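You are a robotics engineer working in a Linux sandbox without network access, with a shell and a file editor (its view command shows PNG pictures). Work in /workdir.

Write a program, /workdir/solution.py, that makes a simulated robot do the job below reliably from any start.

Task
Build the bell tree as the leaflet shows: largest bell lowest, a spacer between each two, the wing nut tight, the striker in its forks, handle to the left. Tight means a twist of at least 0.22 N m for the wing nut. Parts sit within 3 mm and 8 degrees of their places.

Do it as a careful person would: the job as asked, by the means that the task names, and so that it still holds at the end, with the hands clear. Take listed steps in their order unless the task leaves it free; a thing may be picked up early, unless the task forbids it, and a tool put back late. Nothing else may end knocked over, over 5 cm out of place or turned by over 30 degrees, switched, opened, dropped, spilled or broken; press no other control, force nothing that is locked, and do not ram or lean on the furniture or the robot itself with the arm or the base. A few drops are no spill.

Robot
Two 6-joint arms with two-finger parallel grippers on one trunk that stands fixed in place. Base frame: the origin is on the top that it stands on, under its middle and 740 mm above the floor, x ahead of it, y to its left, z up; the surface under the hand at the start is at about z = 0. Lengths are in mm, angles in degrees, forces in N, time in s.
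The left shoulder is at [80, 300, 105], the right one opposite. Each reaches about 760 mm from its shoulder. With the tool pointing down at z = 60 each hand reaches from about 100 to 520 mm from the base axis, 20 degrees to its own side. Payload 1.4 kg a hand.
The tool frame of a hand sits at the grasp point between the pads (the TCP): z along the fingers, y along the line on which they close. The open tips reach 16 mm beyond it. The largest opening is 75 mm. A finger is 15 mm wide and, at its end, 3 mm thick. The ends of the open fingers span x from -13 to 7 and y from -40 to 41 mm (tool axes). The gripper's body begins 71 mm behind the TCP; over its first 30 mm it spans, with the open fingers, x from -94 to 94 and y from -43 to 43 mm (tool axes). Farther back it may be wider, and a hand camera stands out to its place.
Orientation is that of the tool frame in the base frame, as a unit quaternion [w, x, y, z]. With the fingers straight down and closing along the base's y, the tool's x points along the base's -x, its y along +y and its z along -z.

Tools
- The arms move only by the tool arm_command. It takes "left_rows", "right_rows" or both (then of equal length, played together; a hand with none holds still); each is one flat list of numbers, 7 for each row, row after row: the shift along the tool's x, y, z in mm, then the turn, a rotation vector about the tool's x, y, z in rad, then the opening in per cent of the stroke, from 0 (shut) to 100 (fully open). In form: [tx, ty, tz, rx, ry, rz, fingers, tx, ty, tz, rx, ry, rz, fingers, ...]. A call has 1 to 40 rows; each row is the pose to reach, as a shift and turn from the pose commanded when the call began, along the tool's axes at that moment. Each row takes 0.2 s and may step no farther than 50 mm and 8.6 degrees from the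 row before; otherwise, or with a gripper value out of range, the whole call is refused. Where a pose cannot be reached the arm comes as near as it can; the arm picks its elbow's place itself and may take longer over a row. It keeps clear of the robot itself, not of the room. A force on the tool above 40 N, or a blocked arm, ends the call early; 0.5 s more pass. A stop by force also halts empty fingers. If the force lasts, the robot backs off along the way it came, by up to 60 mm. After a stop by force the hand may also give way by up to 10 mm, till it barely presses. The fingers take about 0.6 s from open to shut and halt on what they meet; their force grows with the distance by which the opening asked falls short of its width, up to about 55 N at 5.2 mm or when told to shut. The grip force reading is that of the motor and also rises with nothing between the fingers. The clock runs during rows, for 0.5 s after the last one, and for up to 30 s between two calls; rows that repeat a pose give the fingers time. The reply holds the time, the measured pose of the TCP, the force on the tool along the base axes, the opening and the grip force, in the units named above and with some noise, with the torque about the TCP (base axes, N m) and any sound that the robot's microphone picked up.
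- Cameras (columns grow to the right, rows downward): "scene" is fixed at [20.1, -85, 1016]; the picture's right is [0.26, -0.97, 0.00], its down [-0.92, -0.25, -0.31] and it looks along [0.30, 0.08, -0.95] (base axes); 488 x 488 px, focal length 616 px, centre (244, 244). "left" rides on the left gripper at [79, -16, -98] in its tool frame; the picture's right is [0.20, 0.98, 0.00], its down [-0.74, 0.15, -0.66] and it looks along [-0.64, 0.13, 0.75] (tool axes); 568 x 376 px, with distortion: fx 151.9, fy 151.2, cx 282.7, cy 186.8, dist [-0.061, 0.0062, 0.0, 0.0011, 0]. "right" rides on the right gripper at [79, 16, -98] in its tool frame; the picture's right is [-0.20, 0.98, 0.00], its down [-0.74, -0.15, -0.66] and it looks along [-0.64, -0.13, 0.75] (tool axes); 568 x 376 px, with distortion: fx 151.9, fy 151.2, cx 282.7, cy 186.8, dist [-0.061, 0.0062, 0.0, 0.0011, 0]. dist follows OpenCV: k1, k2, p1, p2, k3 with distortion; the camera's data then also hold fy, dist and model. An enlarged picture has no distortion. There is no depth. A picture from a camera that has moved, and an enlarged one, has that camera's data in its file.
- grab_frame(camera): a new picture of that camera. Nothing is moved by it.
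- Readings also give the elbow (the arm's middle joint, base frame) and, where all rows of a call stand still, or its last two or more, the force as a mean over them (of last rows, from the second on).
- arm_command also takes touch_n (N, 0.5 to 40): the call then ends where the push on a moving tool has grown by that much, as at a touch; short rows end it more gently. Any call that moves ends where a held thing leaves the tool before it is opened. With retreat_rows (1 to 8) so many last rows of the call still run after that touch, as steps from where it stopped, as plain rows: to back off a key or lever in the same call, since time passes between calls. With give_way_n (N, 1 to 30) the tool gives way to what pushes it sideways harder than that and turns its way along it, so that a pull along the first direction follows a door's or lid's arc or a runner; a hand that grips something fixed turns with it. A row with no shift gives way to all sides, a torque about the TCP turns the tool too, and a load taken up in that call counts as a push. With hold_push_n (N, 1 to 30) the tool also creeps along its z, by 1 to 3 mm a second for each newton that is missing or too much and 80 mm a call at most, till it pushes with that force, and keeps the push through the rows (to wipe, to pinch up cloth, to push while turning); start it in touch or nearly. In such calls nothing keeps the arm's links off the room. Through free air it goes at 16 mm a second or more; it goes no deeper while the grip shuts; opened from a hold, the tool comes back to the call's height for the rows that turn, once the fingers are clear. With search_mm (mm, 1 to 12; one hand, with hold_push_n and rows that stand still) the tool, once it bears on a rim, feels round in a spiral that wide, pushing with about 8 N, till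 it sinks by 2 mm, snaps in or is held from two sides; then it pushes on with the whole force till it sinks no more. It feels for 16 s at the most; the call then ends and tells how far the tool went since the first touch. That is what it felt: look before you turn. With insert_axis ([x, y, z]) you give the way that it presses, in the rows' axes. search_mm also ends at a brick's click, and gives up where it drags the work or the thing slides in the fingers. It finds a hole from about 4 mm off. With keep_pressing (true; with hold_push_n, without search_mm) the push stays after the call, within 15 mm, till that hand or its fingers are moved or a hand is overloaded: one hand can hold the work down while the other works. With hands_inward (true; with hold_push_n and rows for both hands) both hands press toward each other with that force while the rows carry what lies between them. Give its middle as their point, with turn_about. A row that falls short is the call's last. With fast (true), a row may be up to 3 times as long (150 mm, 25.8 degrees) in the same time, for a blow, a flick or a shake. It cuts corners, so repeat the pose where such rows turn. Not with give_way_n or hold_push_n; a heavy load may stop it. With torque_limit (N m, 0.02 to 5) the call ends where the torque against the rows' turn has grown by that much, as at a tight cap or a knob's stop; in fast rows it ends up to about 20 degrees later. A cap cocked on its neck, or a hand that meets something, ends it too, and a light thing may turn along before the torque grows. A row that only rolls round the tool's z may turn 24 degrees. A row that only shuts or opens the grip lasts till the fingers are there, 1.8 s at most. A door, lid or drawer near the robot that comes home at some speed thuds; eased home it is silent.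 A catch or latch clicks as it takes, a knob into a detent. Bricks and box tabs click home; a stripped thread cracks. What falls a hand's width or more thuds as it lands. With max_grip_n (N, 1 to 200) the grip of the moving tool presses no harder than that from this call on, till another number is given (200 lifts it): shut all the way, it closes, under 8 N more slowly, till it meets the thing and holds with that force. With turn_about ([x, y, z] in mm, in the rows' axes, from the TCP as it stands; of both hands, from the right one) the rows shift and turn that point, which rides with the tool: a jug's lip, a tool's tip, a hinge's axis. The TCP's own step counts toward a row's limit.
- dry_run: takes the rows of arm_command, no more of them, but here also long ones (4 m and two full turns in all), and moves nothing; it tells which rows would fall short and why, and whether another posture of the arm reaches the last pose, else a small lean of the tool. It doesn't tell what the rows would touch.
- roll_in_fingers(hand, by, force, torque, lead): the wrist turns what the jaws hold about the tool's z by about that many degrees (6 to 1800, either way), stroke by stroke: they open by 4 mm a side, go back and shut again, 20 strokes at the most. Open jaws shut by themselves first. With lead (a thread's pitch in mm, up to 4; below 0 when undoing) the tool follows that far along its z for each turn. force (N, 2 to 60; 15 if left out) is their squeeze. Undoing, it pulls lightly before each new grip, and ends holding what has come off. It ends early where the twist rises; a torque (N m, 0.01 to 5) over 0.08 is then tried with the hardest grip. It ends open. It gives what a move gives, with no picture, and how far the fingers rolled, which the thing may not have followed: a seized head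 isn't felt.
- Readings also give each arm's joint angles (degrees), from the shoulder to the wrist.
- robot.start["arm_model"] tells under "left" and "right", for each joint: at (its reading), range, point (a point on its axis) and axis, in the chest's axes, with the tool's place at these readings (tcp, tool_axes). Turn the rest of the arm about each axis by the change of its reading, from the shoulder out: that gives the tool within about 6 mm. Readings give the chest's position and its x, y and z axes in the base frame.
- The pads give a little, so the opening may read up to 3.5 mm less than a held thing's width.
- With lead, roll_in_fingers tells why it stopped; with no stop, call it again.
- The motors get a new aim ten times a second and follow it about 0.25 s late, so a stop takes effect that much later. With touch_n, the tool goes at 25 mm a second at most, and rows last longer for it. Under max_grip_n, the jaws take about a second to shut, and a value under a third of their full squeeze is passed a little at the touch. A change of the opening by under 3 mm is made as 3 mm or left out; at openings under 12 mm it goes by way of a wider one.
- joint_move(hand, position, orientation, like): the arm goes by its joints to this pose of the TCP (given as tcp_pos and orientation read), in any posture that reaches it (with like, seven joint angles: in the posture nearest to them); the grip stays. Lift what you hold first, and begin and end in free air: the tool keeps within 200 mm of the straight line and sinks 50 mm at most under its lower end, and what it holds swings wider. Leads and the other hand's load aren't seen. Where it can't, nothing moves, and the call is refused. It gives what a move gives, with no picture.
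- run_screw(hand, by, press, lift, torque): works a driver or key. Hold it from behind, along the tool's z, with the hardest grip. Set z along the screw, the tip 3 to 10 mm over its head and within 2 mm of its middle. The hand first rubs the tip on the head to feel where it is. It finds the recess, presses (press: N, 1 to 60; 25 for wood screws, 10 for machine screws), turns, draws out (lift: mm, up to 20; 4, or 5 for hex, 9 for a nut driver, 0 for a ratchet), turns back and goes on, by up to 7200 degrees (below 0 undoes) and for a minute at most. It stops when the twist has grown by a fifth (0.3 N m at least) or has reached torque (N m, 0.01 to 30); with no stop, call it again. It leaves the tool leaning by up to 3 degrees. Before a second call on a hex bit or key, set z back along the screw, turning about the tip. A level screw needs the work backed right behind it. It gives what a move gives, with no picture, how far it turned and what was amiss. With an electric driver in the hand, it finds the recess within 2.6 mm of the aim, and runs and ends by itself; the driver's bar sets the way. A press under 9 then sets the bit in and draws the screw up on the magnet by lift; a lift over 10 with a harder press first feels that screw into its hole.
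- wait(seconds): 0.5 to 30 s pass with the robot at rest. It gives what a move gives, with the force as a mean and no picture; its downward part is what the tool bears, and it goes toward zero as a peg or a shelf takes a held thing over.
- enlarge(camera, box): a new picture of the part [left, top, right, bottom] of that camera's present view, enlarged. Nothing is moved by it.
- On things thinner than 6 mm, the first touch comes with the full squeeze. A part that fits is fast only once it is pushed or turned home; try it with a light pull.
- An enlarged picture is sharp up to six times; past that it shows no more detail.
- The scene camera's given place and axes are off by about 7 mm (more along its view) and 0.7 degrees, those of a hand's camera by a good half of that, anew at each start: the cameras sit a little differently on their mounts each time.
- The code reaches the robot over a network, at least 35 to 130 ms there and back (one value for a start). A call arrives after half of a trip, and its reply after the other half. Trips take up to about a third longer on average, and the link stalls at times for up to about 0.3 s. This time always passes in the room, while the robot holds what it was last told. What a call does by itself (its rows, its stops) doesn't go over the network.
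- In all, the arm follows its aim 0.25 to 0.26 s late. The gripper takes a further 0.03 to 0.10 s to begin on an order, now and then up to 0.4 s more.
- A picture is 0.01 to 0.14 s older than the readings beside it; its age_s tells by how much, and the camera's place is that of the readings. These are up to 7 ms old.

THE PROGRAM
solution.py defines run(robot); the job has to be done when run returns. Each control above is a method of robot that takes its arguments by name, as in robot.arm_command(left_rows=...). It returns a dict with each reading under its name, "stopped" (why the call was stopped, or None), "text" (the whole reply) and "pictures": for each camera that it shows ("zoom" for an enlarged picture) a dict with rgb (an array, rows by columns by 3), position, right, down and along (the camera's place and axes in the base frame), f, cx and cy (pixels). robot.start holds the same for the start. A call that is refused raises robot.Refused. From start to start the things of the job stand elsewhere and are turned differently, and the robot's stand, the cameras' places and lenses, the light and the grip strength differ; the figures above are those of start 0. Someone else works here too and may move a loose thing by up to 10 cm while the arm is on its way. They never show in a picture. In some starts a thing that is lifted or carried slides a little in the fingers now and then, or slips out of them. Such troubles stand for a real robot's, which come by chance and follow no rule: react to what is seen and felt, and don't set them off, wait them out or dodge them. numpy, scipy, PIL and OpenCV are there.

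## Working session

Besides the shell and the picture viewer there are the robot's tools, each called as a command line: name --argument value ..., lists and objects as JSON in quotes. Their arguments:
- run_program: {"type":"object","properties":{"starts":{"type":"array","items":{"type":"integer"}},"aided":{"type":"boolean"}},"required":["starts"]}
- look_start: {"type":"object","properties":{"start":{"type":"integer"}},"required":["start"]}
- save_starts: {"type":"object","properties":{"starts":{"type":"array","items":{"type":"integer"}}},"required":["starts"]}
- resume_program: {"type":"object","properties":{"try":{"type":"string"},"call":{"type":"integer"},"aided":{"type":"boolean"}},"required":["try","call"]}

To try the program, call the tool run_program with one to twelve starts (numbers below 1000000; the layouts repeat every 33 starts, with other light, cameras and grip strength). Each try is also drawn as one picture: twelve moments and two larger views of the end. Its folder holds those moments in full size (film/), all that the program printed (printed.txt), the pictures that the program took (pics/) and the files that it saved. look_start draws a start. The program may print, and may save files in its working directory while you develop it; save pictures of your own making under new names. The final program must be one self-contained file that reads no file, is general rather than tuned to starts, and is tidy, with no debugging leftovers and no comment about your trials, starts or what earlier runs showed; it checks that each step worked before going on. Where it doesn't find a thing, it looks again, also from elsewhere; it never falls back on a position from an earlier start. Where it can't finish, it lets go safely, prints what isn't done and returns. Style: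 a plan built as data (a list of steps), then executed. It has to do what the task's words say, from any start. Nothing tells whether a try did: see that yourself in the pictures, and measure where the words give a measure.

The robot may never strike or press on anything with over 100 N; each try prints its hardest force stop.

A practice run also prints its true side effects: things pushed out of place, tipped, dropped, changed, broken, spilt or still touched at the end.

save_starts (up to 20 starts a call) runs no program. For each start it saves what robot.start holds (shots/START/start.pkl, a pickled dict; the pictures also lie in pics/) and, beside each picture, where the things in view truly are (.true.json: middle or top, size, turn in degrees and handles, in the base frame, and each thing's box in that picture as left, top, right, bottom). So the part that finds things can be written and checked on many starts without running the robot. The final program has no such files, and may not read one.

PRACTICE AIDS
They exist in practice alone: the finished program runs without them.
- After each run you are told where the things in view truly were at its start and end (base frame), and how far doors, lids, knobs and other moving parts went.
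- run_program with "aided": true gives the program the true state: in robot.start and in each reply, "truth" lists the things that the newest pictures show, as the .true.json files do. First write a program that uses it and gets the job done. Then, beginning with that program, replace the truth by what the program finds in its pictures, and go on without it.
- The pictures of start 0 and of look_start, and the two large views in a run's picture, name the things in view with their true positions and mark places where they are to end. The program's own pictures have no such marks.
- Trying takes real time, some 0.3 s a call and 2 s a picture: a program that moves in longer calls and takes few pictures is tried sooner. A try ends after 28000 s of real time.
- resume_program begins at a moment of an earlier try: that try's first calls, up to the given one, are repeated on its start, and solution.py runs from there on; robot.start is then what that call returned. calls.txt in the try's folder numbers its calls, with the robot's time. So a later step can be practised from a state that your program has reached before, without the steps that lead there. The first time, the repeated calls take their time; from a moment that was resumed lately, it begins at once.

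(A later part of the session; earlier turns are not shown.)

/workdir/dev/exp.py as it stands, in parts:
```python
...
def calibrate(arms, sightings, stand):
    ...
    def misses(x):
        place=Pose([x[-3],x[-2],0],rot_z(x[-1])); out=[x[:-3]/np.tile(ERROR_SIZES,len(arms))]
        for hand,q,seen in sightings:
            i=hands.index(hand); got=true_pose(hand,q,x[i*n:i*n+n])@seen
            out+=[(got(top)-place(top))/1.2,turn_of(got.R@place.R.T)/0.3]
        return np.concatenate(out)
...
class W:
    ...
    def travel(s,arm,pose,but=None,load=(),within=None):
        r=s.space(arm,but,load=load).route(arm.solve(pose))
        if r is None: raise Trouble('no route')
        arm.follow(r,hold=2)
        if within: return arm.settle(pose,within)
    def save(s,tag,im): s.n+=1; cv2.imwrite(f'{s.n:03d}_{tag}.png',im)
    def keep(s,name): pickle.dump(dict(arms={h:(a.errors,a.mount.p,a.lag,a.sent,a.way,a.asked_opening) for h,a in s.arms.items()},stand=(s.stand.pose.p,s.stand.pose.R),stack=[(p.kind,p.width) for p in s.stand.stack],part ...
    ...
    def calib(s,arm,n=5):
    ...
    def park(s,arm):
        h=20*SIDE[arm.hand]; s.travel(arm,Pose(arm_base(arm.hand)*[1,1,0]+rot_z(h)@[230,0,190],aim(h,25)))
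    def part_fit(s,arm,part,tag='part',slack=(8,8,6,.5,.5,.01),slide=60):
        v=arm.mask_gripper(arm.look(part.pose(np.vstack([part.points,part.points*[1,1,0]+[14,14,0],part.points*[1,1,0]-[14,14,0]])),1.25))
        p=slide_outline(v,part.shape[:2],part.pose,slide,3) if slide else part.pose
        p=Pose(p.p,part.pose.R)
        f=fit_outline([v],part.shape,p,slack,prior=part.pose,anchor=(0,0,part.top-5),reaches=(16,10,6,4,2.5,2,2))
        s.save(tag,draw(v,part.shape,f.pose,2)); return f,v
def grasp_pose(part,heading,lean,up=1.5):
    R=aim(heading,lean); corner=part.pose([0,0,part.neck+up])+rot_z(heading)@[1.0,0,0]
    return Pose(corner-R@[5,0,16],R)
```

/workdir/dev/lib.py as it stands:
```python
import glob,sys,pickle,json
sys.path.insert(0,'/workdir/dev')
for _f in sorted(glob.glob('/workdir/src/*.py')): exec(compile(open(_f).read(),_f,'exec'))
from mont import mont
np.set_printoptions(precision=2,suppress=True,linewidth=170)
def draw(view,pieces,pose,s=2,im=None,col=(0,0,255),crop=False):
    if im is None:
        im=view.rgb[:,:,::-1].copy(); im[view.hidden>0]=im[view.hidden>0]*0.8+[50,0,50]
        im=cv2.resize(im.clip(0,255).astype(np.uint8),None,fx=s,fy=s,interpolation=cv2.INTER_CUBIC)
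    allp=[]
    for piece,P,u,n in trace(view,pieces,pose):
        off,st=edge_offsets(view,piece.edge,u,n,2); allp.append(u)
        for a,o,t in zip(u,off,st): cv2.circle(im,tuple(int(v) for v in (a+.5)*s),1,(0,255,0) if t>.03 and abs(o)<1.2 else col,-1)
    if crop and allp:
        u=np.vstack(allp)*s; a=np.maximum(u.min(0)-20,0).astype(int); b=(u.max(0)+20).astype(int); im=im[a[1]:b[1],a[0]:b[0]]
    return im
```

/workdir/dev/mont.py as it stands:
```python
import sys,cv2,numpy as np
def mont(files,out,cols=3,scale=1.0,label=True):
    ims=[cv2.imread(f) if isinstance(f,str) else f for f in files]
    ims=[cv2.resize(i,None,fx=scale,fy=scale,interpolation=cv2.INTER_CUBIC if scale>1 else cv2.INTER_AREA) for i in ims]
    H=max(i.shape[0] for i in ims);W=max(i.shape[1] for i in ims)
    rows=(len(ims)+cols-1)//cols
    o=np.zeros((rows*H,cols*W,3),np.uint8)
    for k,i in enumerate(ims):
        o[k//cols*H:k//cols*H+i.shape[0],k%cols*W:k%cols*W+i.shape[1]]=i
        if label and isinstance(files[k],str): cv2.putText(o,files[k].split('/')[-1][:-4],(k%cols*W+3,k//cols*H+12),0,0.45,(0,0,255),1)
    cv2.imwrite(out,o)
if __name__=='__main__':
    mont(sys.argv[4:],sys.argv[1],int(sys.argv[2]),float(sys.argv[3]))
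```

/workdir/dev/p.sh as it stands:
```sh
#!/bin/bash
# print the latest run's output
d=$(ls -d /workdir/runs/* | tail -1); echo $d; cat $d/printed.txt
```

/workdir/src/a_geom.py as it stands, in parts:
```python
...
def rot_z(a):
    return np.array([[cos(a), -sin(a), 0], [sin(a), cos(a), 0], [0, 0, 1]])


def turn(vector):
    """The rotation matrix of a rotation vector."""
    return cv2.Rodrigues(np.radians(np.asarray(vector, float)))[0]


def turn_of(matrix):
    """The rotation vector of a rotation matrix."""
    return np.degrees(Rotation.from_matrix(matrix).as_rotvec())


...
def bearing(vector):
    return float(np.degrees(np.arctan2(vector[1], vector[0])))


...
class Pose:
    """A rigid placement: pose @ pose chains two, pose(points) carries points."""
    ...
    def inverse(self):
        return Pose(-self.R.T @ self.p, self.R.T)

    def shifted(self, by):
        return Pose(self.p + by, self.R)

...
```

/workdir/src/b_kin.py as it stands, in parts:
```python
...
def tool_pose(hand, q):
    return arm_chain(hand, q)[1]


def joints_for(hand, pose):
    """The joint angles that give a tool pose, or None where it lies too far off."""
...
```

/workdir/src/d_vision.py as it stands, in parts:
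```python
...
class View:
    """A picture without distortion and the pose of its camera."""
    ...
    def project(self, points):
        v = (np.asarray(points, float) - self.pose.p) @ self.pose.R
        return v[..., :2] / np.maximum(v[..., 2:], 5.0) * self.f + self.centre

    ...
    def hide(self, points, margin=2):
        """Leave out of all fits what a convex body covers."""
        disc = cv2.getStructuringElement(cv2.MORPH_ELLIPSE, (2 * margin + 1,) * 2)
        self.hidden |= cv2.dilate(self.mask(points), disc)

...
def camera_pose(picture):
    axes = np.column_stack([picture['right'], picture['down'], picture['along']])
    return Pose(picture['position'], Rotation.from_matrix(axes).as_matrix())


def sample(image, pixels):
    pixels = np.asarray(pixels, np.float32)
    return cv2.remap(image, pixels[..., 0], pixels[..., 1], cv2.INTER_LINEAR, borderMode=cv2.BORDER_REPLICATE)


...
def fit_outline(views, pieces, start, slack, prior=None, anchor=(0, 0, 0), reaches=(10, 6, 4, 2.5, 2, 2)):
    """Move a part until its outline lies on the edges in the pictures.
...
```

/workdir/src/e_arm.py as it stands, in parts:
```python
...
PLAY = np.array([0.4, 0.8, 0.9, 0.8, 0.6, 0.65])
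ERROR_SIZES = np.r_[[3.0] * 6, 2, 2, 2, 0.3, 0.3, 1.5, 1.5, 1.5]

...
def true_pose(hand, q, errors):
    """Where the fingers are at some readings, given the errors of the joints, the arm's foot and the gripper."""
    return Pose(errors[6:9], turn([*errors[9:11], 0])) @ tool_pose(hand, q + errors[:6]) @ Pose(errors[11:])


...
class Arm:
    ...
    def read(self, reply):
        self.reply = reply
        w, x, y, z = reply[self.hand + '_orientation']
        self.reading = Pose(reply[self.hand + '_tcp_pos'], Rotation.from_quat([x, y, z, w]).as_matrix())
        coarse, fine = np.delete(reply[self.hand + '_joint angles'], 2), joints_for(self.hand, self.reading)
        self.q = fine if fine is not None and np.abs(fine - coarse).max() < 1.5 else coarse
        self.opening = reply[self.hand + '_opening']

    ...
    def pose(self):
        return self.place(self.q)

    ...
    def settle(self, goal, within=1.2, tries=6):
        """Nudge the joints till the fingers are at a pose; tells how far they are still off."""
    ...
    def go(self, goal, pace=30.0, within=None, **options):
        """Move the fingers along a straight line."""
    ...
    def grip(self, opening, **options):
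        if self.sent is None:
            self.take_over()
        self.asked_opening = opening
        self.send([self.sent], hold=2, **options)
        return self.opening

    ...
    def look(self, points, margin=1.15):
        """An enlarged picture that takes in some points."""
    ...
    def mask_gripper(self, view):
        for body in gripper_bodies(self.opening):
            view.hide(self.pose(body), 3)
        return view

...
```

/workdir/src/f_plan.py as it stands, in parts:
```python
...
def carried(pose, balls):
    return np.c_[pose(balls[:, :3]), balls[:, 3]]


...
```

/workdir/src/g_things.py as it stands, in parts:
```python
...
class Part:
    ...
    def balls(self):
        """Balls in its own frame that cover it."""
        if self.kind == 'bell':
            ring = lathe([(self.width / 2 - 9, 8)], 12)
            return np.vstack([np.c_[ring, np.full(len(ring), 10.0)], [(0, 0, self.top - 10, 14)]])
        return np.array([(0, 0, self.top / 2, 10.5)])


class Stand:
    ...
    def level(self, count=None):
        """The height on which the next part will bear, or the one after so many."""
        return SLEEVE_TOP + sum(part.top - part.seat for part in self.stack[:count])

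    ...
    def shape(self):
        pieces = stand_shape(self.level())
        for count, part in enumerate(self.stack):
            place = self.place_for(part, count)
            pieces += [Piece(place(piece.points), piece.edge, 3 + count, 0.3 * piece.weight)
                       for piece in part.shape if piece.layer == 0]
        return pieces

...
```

```bash
cd /workdir && cat > dev/t1.py <<'EOF'
from lib import *
E={'left':([-1.25,0.32,-0.2,4.04,1.11,-3.22],[8.27,-0.12,-7.64,-0.09,-0.74,-1.63],[1.97,-.32,-2.81]),'right':([-0.72,0.98,-0.28,1.01,-1.32,-0.14],[3.18,-2.76,-7.03,-0.05,-1.33,0.47],[.9,1.27,-2.84])}
for h,(off,b,fl) in E.items():
    s=SIDE[h]
    for p,R in (([398,295*s,120],DOWN),([330,180*s,60],DOWN),([300,300*s,20],DOWN),([450,100*s,20],DOWN),([200,150*s,20],DOWN),([370,0,200],aim(-45*s,35)),([450,300*s,30],aim(0,40))):
        T=Pose(p,R); q=joints_for(h,T); U=Pose(b[:3],turn(b[3:]))@tool_pose(h,q+off)@Pose(fl)
        print(h,p,U.p-T.p,turn_of(U.R@T.R.T))
EOF
python3 dev/t1.py
```

```text
left [398, 295.0, 120] [-2.48  1.79  2.53] [ 0.98  3.43 -3.64]
left [330, 180.0, 60] [-0.39  7.36  1.63] [ 2.36  2.81 -3.63]
left [300, 300.0, 20] [-1.33  2.06  1.74] [ 0.93  3.45 -3.64]
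left [450, 100.0, 20] [-0.16  7.56  2.41] [ 2.59  2.64 -3.62]
left [200, 150.0, 20] [ 3.29 12.03 -0.21] [ 3.35  1.87 -3.62]
left [370, 0, 200] [ 3.28 12.77 -9.14] [ 4.73  0.38 -2.45]
left [450, 300.0, 30] [ -1.28   1.06 -10.1 ] [ 2.78  3.44 -2.22]
right [398, -295.0, 120] [-0.96  1.27  1.74] [ 1.26  0.39 -0.12]
right [330, -180.0, 60] [-0.79  0.08  1.08] [ 0.59  0.74 -0.12]
right [300, -300.0, 20] [0.28 1.66 1.03] [ 1.28  0.38 -0.11]
right [450, -100.0, 20] [-0.49 -1.18  1.44] [ 0.45  0.77 -0.12]
right [200, -150.0, 20] [-0.55 -1.2  -0.31] [-0.09  0.83 -0.13]
right [370, 0, 200] [-3.91 -2.66 -3.67] [-0.5  0.6  0.6]
right [450, -300.0, 30] [-1.01  1.02 -1.45] [0.89 0.38 0.7 ]
```

```bash
cd /workdir
python3 - <<'EOF'
s=open('src/e_arm.py').read()
s=s.replace("ERROR_SIZES = np.r_[[3.0] * 6, 2, 2, 2, 0.3, 0.3, 1.5, 1.5, 1.5]","ERROR_SIZES = np.array([2, 2, 2, 3, 3, 3, 20, 20, 20, 1, 1, 2, 1.5, 2.5])")
open('src/e_arm.py','w').write(s)
s=open('dev/exp.py').read()
s=s.replace("""        for hand,q,seen in sightings:""","""        for i,hand in enumerate(hands):
            home=Pose([380,290*SIDE[hand],80],DOWN); out.append((true_pose(hand,joints_for(hand,home),x[i*n:i*n+n]).p-home.p)/4)
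        for hand,q,seen in sightings:""")
open('dev/exp.py','w').write(s)
EOF
cat >> dev/exp.py <<'EOF'
def pick(w,arm,part,heading,lean,force=None):
    arm.asked_opening=40
    g=grasp_pose(part,heading,lean); w.travel(arm,g.shifted(Z*45),within=3)
    f,v=w.part_fit(arm,part); print('seen',f.pose.p-part.pose.p,'sup %.2f'%f.support); part.pose=Pose(f.pose.p)
    g=grasp_pose(part,heading,lean); arm.go(g.shifted(Z*3),within=1.2); 
    f,v=w.part_fit(arm,part,slide=10); print('seen2',f.pose.p-part.pose.p,'sup %.2f'%f.support); part.pose=Pose(f.pose.p)
    g=grasp_pose(part,heading,lean); arm.settle(g,1.0,3); print('at',arm.pose(TIP)-g(TIP))
    arm.grip(0,**({'max_grip_n':force} if force else {})); print('grip',arm.opening,arm.reply[arm.hand+'_grip_force'],arm.pose(TIP)-g(TIP))
    held=arm.pose.inverse()@part.pose
    arm.go(g.shifted(Z*50)); part.pose=arm.pose@held
    f,v=w.part_fit(arm,part,'held',slack=(3,3,3,4,4,.01),slide=0); print('held',f.pose([0,0,part.top-5])-part.pose([0,0,part.top-5]),'tilt',turn_of(f.pose.R@part.pose.R.T),'sup %.2f'%f.support,arm.opening)
    w.parts.remove(part)
    return arm.pose.inverse()@f.pose
def tr(arm,name):
    return [(t['centre'],t['tilt'],t['yaw']) for t in (arm.robot.enlarge(camera='scene',box=[100,100,400,400]).get('truth') or []) if name in t['name']]
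def thread(w,arm,part,held,heading,drop=10):
    T=w.stand.pose; load=carried(held,part.balls())
    def at(z): return T@Pose(ROD+Z*(z-part.seat),rot_z(heading-T.yaw))@Pose(R=rot_z(-bearing((held.inverse().R)[:,2])))@held.inverse()
    high=ROD_TOP+part.seat+22
    w.travel(arm,at(high),load=load,within=3)
    S=w.stand.shape(); v=arm.mask_gripper(arm.look(T(np.vstack([S[0].points[::20],ROD+Z*178])),1.1))
    z=arm.mask_gripper(arm.look(np.vstack([T(ROD+Z*150),(arm.pose@held)(part.points)]),1.1))
    f=fit_outline([z],part.shape,arm.pose@held,(2,2,2,3,3,.01),anchor=(0,0,part.top-5),reaches=(8,4,2.5,2,2)); h2=arm.pose.inverse()@f.pose
    print('held change',h2([0,0,part.top-5])-held([0,0,part.top-5]),turn_of(h2.R@held.R.T),'sup %.2f'%f.support); held=h2; im=draw(z,part.shape,f.pose,2)
    for u in (v,z): u.hide(f.pose(part.points),2)
    g=fit_outline([v,z],S,T,[4,4,3,.6,.6,.6],anchor=(0,0,90),reaches=(14,8,5,3,2,2))
    print('stand',g.pose(ROD+Z*178)-T(ROD+Z*178),turn_of(g.pose.R@T.R.T),'sup %.2f'%g.support,'rod %.2f'%g.shares.get(S[-1] if not w.stand.stack else [p for p in S if p.layer==20][0],0))
    w.save('rod',draw(z,S,g.pose,2,im)); w.save('stand',draw(v,S,g.pose,2)); T=g.pose
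    arm.go(at(ROD_TOP+5),within=1.0); print('above',arm.pose(TIP)-at(ROD_TOP+5)(TIP),arm.reply[arm.hand+'_ft_force'])
    for zz in (ROD_TOP-3,ROD_TOP-12,(ROD_TOP+w.stand.level())/2,w.stand.level()+drop):
        arm.go(at(zz),pace=8,free=False); e=arm.pose(TIP)-at(zz)(TIP); print('  z',zz,e,arm.reply[arm.hand+'_ft_force'],arm.reply['stopped'],arm.opening)
        if zz<ROD_TOP-10 and e[2]>6: print('STUCK'); return False
    w.save('down',draw(arm.look((arm.pose@held)(part.points),1.3),[],T,1))
    arm.grip(34); print(arm.reply['text'].split('\n')[-3:])
    w.stand.stack.append(part)
    p=arm.pose; back=Pose(p.p-rot_z(heading)@[35,0,0]+Z*25,p.R); arm.go(back); return True
EOF
cat > solution.py <<'EOF'
import sys; sys.path.insert(0,'/workdir/dev')
from exp import *
def run(robot):
    w=W(robot,0)
    for a in w.arms.values(): w.park(a)
    for a in w.arms.values(): w.calib(a); w.park(a)
    w.keep('state.pkl')
    arm=w.arms['right']; part=[p for p in w.parts if p.width==96][0]
    held=pick(w,arm,part,20,40)
    w.keep('state1.pkl')
    thread(w,arm,part,held,45,25)
    w.park(arm); print(tr(arm,'bell'))
    w.keep('state2.pkl')
EOF
```

```text
(no output)
```

run_program --starts '[0]' --aided true

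```text
start 0: the program ran to its end; ended at 102 s after 59 calls; force stops 0; side effects: none; picture: runs/014_start0/film.png
truly, at the start (base frame, mm): bell tree stand middle [368.0, 7.0, 89.0], turned -159.0 degrees; cup bell middle [400.0, -170.0, 18.0], turned -91.0 degrees; spacer middle [152.0, 54.0, 5.0], turned -121.0 degrees; cup bell middle [427.0, 324.0, 17.0], turned -125.0 degrees; spacer middle [251.0, 159.0, 5.0], turned -77.0 degrees; cup bell middle [307.0, -288.0, 16.0], turned -7.0 degrees; spacer middle [323.0, 151.0, 5.0], turned 88.0 degrees; cup bell middle [426.0, 174.0, 15.0], turned 132.0 degrees; spacer middle [288.0, 333.0, 5.0], turned -54.0 degrees; cup bell middle [459.0, -291.0, 14.0], turned -70.0 degrees; spacer middle [110.0, 234.0, 5.0], turned -125.0 degrees; cup bell middle [299.0, -172.0, 13.0], turned -81.0 degrees; striker middle [160.0, -180.0, 7.0], turned -106.0 degrees; wing nut middle [186.0, 219.0, 9.0], turned 178.0 degrees; leaflet middle [598.0, 23.0, 133.0], turned -89.0 degrees
truly, at the end (base frame, mm): bell tree stand middle [368.0, 7.0, 89.0], turned -159.0 degrees; cup bell middle [372.0, -6.0, 44.0], turned -68.0 degrees; spacer middle [152.0, 54.0, 5.0], turned -121.0 degrees; cup bell middle [427.0, 324.0, 17.0], turned -125.0 degrees; spacer middle [251.0, 159.0, 5.0], turned -77.0 degrees; cup bell middle [307.0, -288.0, 16.0], turned -7.0 degrees; spacer middle [323.0, 151.0, 5.0], turned 88.0 degrees; cup bell middle [426.0, 174.0, 15.0], turned 132.0 degrees; spacer middle [288.0, 333.0, 5.0], turned -54.0 degrees; cup bell middle [459.0, -291.0, 14.0], turned -70.0 degrees; spacer middle [110.0, 234.0, 5.0], turned -125.0 degrees; cup bell middle [299.0, -172.0, 13.0],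 turned -81.0 degrees; striker middle [160.0, -180.0, 7.0], turned -106.0 degrees; wing nut middle [186.0, 219.0, 9.0], turned 178.0 degrees
7 -100.34]
left [ 41. -12. 119.  37.  82. -11.] vis 1.00 d 277 sup 0.88 160 pred err [-0.64 -6.95 18.6 ] [-4.04 -0.1   2.35] res 0.4
left [ 23.  18.  83.  62.  52. -65.] vis 1.00 d 263 sup 0.88 236 pred err [-1.58 -0.67 -5.13] [ 0.76 -0.1  -0.06] res 0.6
left [ 52.  -3. 102.  50. 101.  25.] vis 1.00 d 291 sup 0.87 207 pred err [1.24 1.94 1.52] [-0.54 -0.31  0.37] res 1.0
left [ 56.  25.  67.  76. 100.  56.] vis 1.00 d 292 sup 0.95 245 pred err [-0.38  2.33 -2.36] [-0.4   0.25  0.25] res 1.0
left [ 68.  13.  88.  57. 125.  65.] vis 1.00 d 276 sup 0.80 220 pred err [-5.27  0.84  1.47] [-0.49 -1.25  0.06] res 2.2
[ 0.12 -0.21  1.42  2.45  0.78 -3.12 19.08 -2.8  -0.91  0.52 -0.49  2.31 -0.97  0.37] [371.6    3.61   0.  ] -158.5371330743371
tips True [ 71.04  16.59 -91.23]
right [ 46. -14. 120.  38.  98.  10.] vis 1.00 d 288 sup 0.90 174 pred err [-0.36  6.43  8.11] [ 1.12 -0.79 -0.51] res 2.2
right [ 65.  17.  84.  63. 126.  67.] vis 1.00 d 258 sup 0.92 215 pred err [-1.13 -2.25  6.14] [ 0.2  -0.54  0.3 ] res 2.2
right [ 44.  12.  80.  69.  86. -14.] vis 1.00 d 293 sup 0.94 231 pred err [ 0.86 -1.59 -1.09] [ 0.51  0.02 -0.08] res 2.2
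right [ 28.   6.  98.  56.  56. -57.] vis 1.00 d 260 sup 0.81 185 pred err [-0.91 -2.9  -1.89] [ 0.82 -0.08  0.06] res 2.2
right [52.  6. 93. 57. 99. 22.] vis 1.00 d 276 sup 0.95 250 pred err [0.3  0.68 0.97] [-0.14  0.01 -0.16] res 2.2
[-0.05 -0.31  0.8   0.06 -1.03  0.22  4.84 -6.71 -4.43 -1.6  -0.21  0.71 -0.27 -0.27] [370.17   6.04   0.  ] -158.79824113026197
seen [ 1.57 -2.34 -0.26] sup 0.95
seen2 [-0.28 -1.29  0.78] sup 0.88
at [-0.45  0.52 -0.76]
grip 17.9 55.7 [1.04 1.93 0.68]
held [0.44 1.17 0.43] tilt [-0.49 -0.21 -0.  ] sup 0.91 17.9
held change [0.05 0.02 0.51] [ 0.14  0.39 -0.12] sup 0.74
stand [0.51 3.39 0.4 ] [-0.05  0.07  0.06] sup 0.93 rod 0.92
above [-0.24 -0.26  0.82] [2.4, 2.8, 1.0]
  z 175.0 [-1.83 -1.64 -4.79] [1.2, 0.8, -1.6] None 17.9
  z 166.0 [-1.56 -1.46 -4.34] [2.3, 1.7, 0.7] None 17.9
  z 114.0 [-1.46 -2.36 -5.25] [2.4, 2.1, -0.3] None 17.9
  z 75.0 [-2.95 -2.5  -3.26] [-1.3, -2.3, 3.5] None 17.9
["right joints allow a turn about the tool's z of: [120.0, -120.0]", 'chest position: [0.1, 0.1, 104.9]', 'chest axes: [[1.0, 0.0, 0.0], [0.0, 1.0, 0.0], [0.0, 0.0, 1.0]]']
[([368.0, 7.0, 89.0], 0, -159.0), ([372.0, -6.0, 44.0], 0, -68.0), ([427.0, 324.0, 17.0], 0, -125.0), ([307.0, -288.0, 16.0], 0, -7.0), ([426.0, 174.0, 15.0], 0, 132.0), ([459.0, -291.0, 14.0], 0, -70.0), ([299.0, -172.0, 13.0], 0, -81.0)]
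```

```bash
cd /workdir && ls runs/014_start0/*.png && cd runs/014_start0 && python3 - <<'EOF'
import sys,glob,cv2; sys.path.insert(0,'/workdir/dev')
from mont import mont
f=sorted(glob.glob('0*.png'))[-7:]
ims=[cv2.resize(cv2.imread(x),(852,565),interpolation=cv2.INTER_AREA) for x in f[:6]]
mont(ims,'/workdir/dev/m.png',2,1.0)
EOF
```

```text
runs/014_start0/001_stand.png
runs/014_start0/002_stand.png
runs/014_start0/003_stand.png
runs/014_start0/004_stand.png
runs/014_start0/005_stand.png
runs/014_start0/006_stand.png
runs/014_start0/007_stand.png
runs/014_start0/008_stand.png
runs/014_start0/009_stand.png
runs/014_start0/010_stand.png
runs/014_start0/011_part.png
runs/014_start0/012_part.png
runs/014_start0/013_held.png
runs/014_start0/014_rod.png
runs/014_start0/015_stand.png
runs/014_start0/016_down.png
runs/014_start0/film.png
```

View /workdir/dev/m.png

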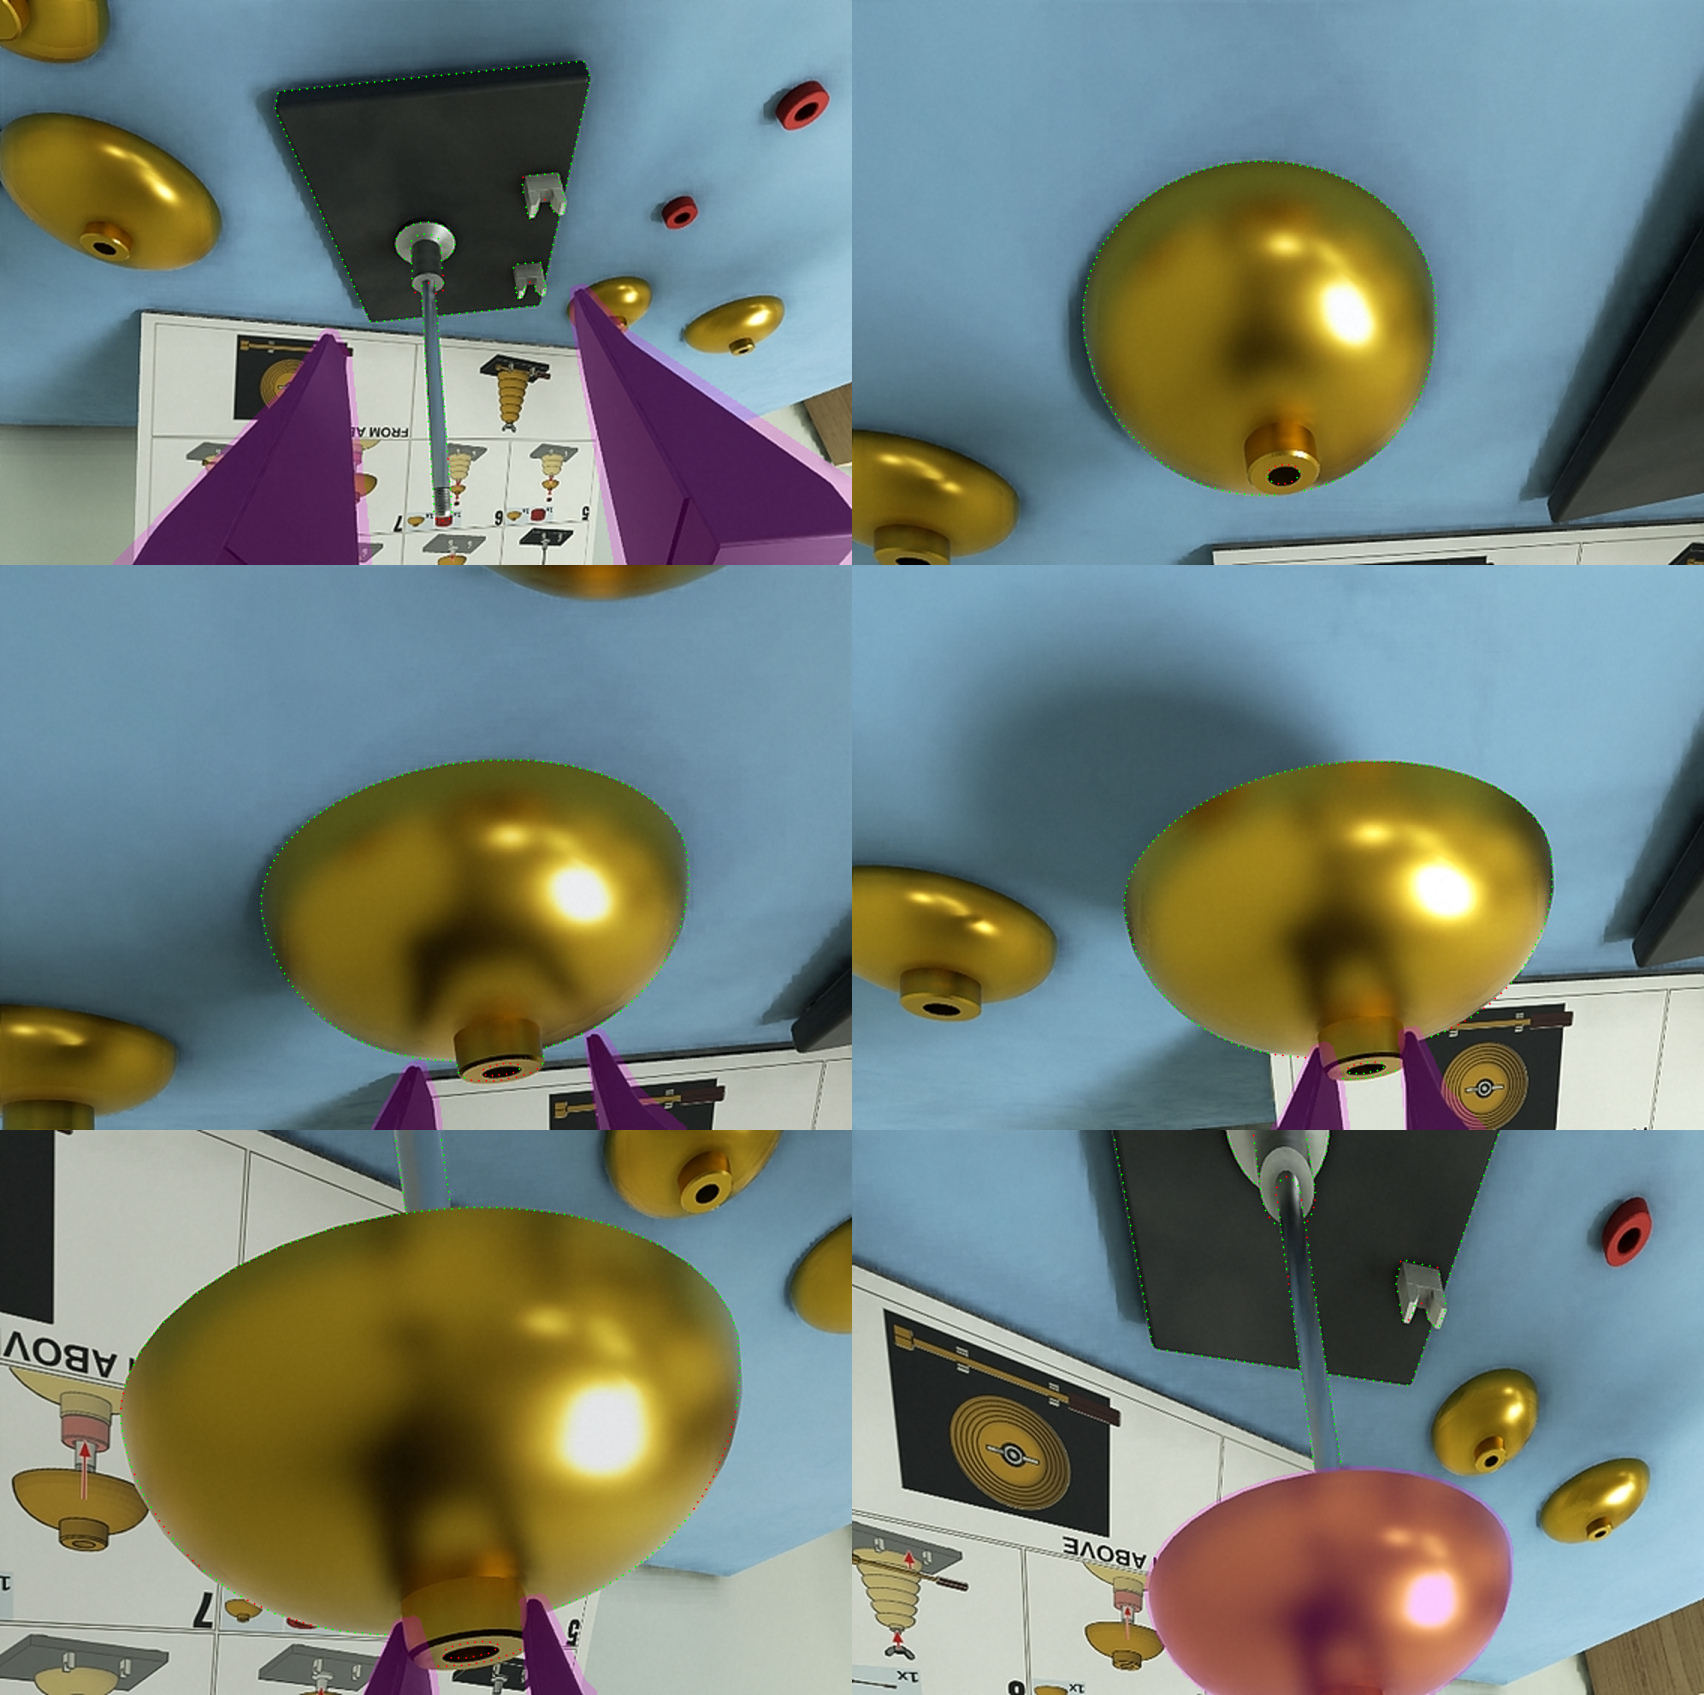

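```bash
cd /workdir && cp runs/014_start0/state2.pkl dev/state0b.pkl && cp runs/014_start0/state.pkl dev/state0.pkl && cat > dev/t1.py <<'EOF'
from lib import *
log=pickle.load(open('runs/009_start0/log.pkl','rb'))
E={'left':([-1.25,0.32,-0.2,4.04,1.11,-3.22],[8.27,-0.12,-7.64,-0.09,-0.74,-1.63],[1.97,-.32,-2.81]),'right':([-0.72,0.98,-0.28,1.01,-1.32,-0.14],[3.18,-2.76,-7.03,-0.05,-1.33,0.47],[.9,1.27,-2.84])}
tips={'left':np.array([-.49,.14,-2.82]),'right':np.array([-8.35,1.33,6.54])}
def V(i):
    l=log[i]; h=l['h']; s=SIDE[h]; m=Pose(*l['pose']).inverse()@camera_pose(l['pic']); off,b,fl=E[h]
    return View(l['pic'],Pose(b[:3],turn(b[3:]))@tool_pose(h,joints_for(h,Pose(*l['pose']))+off)@Pose(np.array([79,-16*s,-97.7])+tips[h]+fl,m.R))
if __name__=='__main__':
    ims=[]
    for i in (9,10,11):
        v=V(i); g=np.mgrid[-28:28:.1,-28:28:.1]
        P=np.stack([186+g[1],219-g[0],np.full(g[0].shape,10.)],-1)
        im=sample(v.rgb,v.project(P))[:,:,::-1].astype(np.uint8).copy()
        for k in range(30,560,50): im[k,::4]=(0,0,255); im[::4,k]=(0,0,255)
        ims.append(im)
    v=V(16); g=np.mgrid[-28:28:.1,-100:100:.12]; T=Pose([160,-180,0],rot_z(-106))
    P=T(np.stack([g[1],-g[0],np.full(g[0].shape,8.)],-1)); im=sample(v.rgb,v.project(P))[:,:,::-1].astype(np.uint8).copy()
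    for x in range(-100,100,10): im[::4,int((x+100)/.12)]=(0,0,255)
    for k in range(30,560,50): im[k,::4]=(0,0,255)
    top=np.hstack(ims); cv2.imwrite('dev/m.png',np.vstack([top[:,:im.shape[1]],im]))
EOF
cp dev/t1.py dev/v9.py; python3 dev/t1.py
```

```text
(no output)
```

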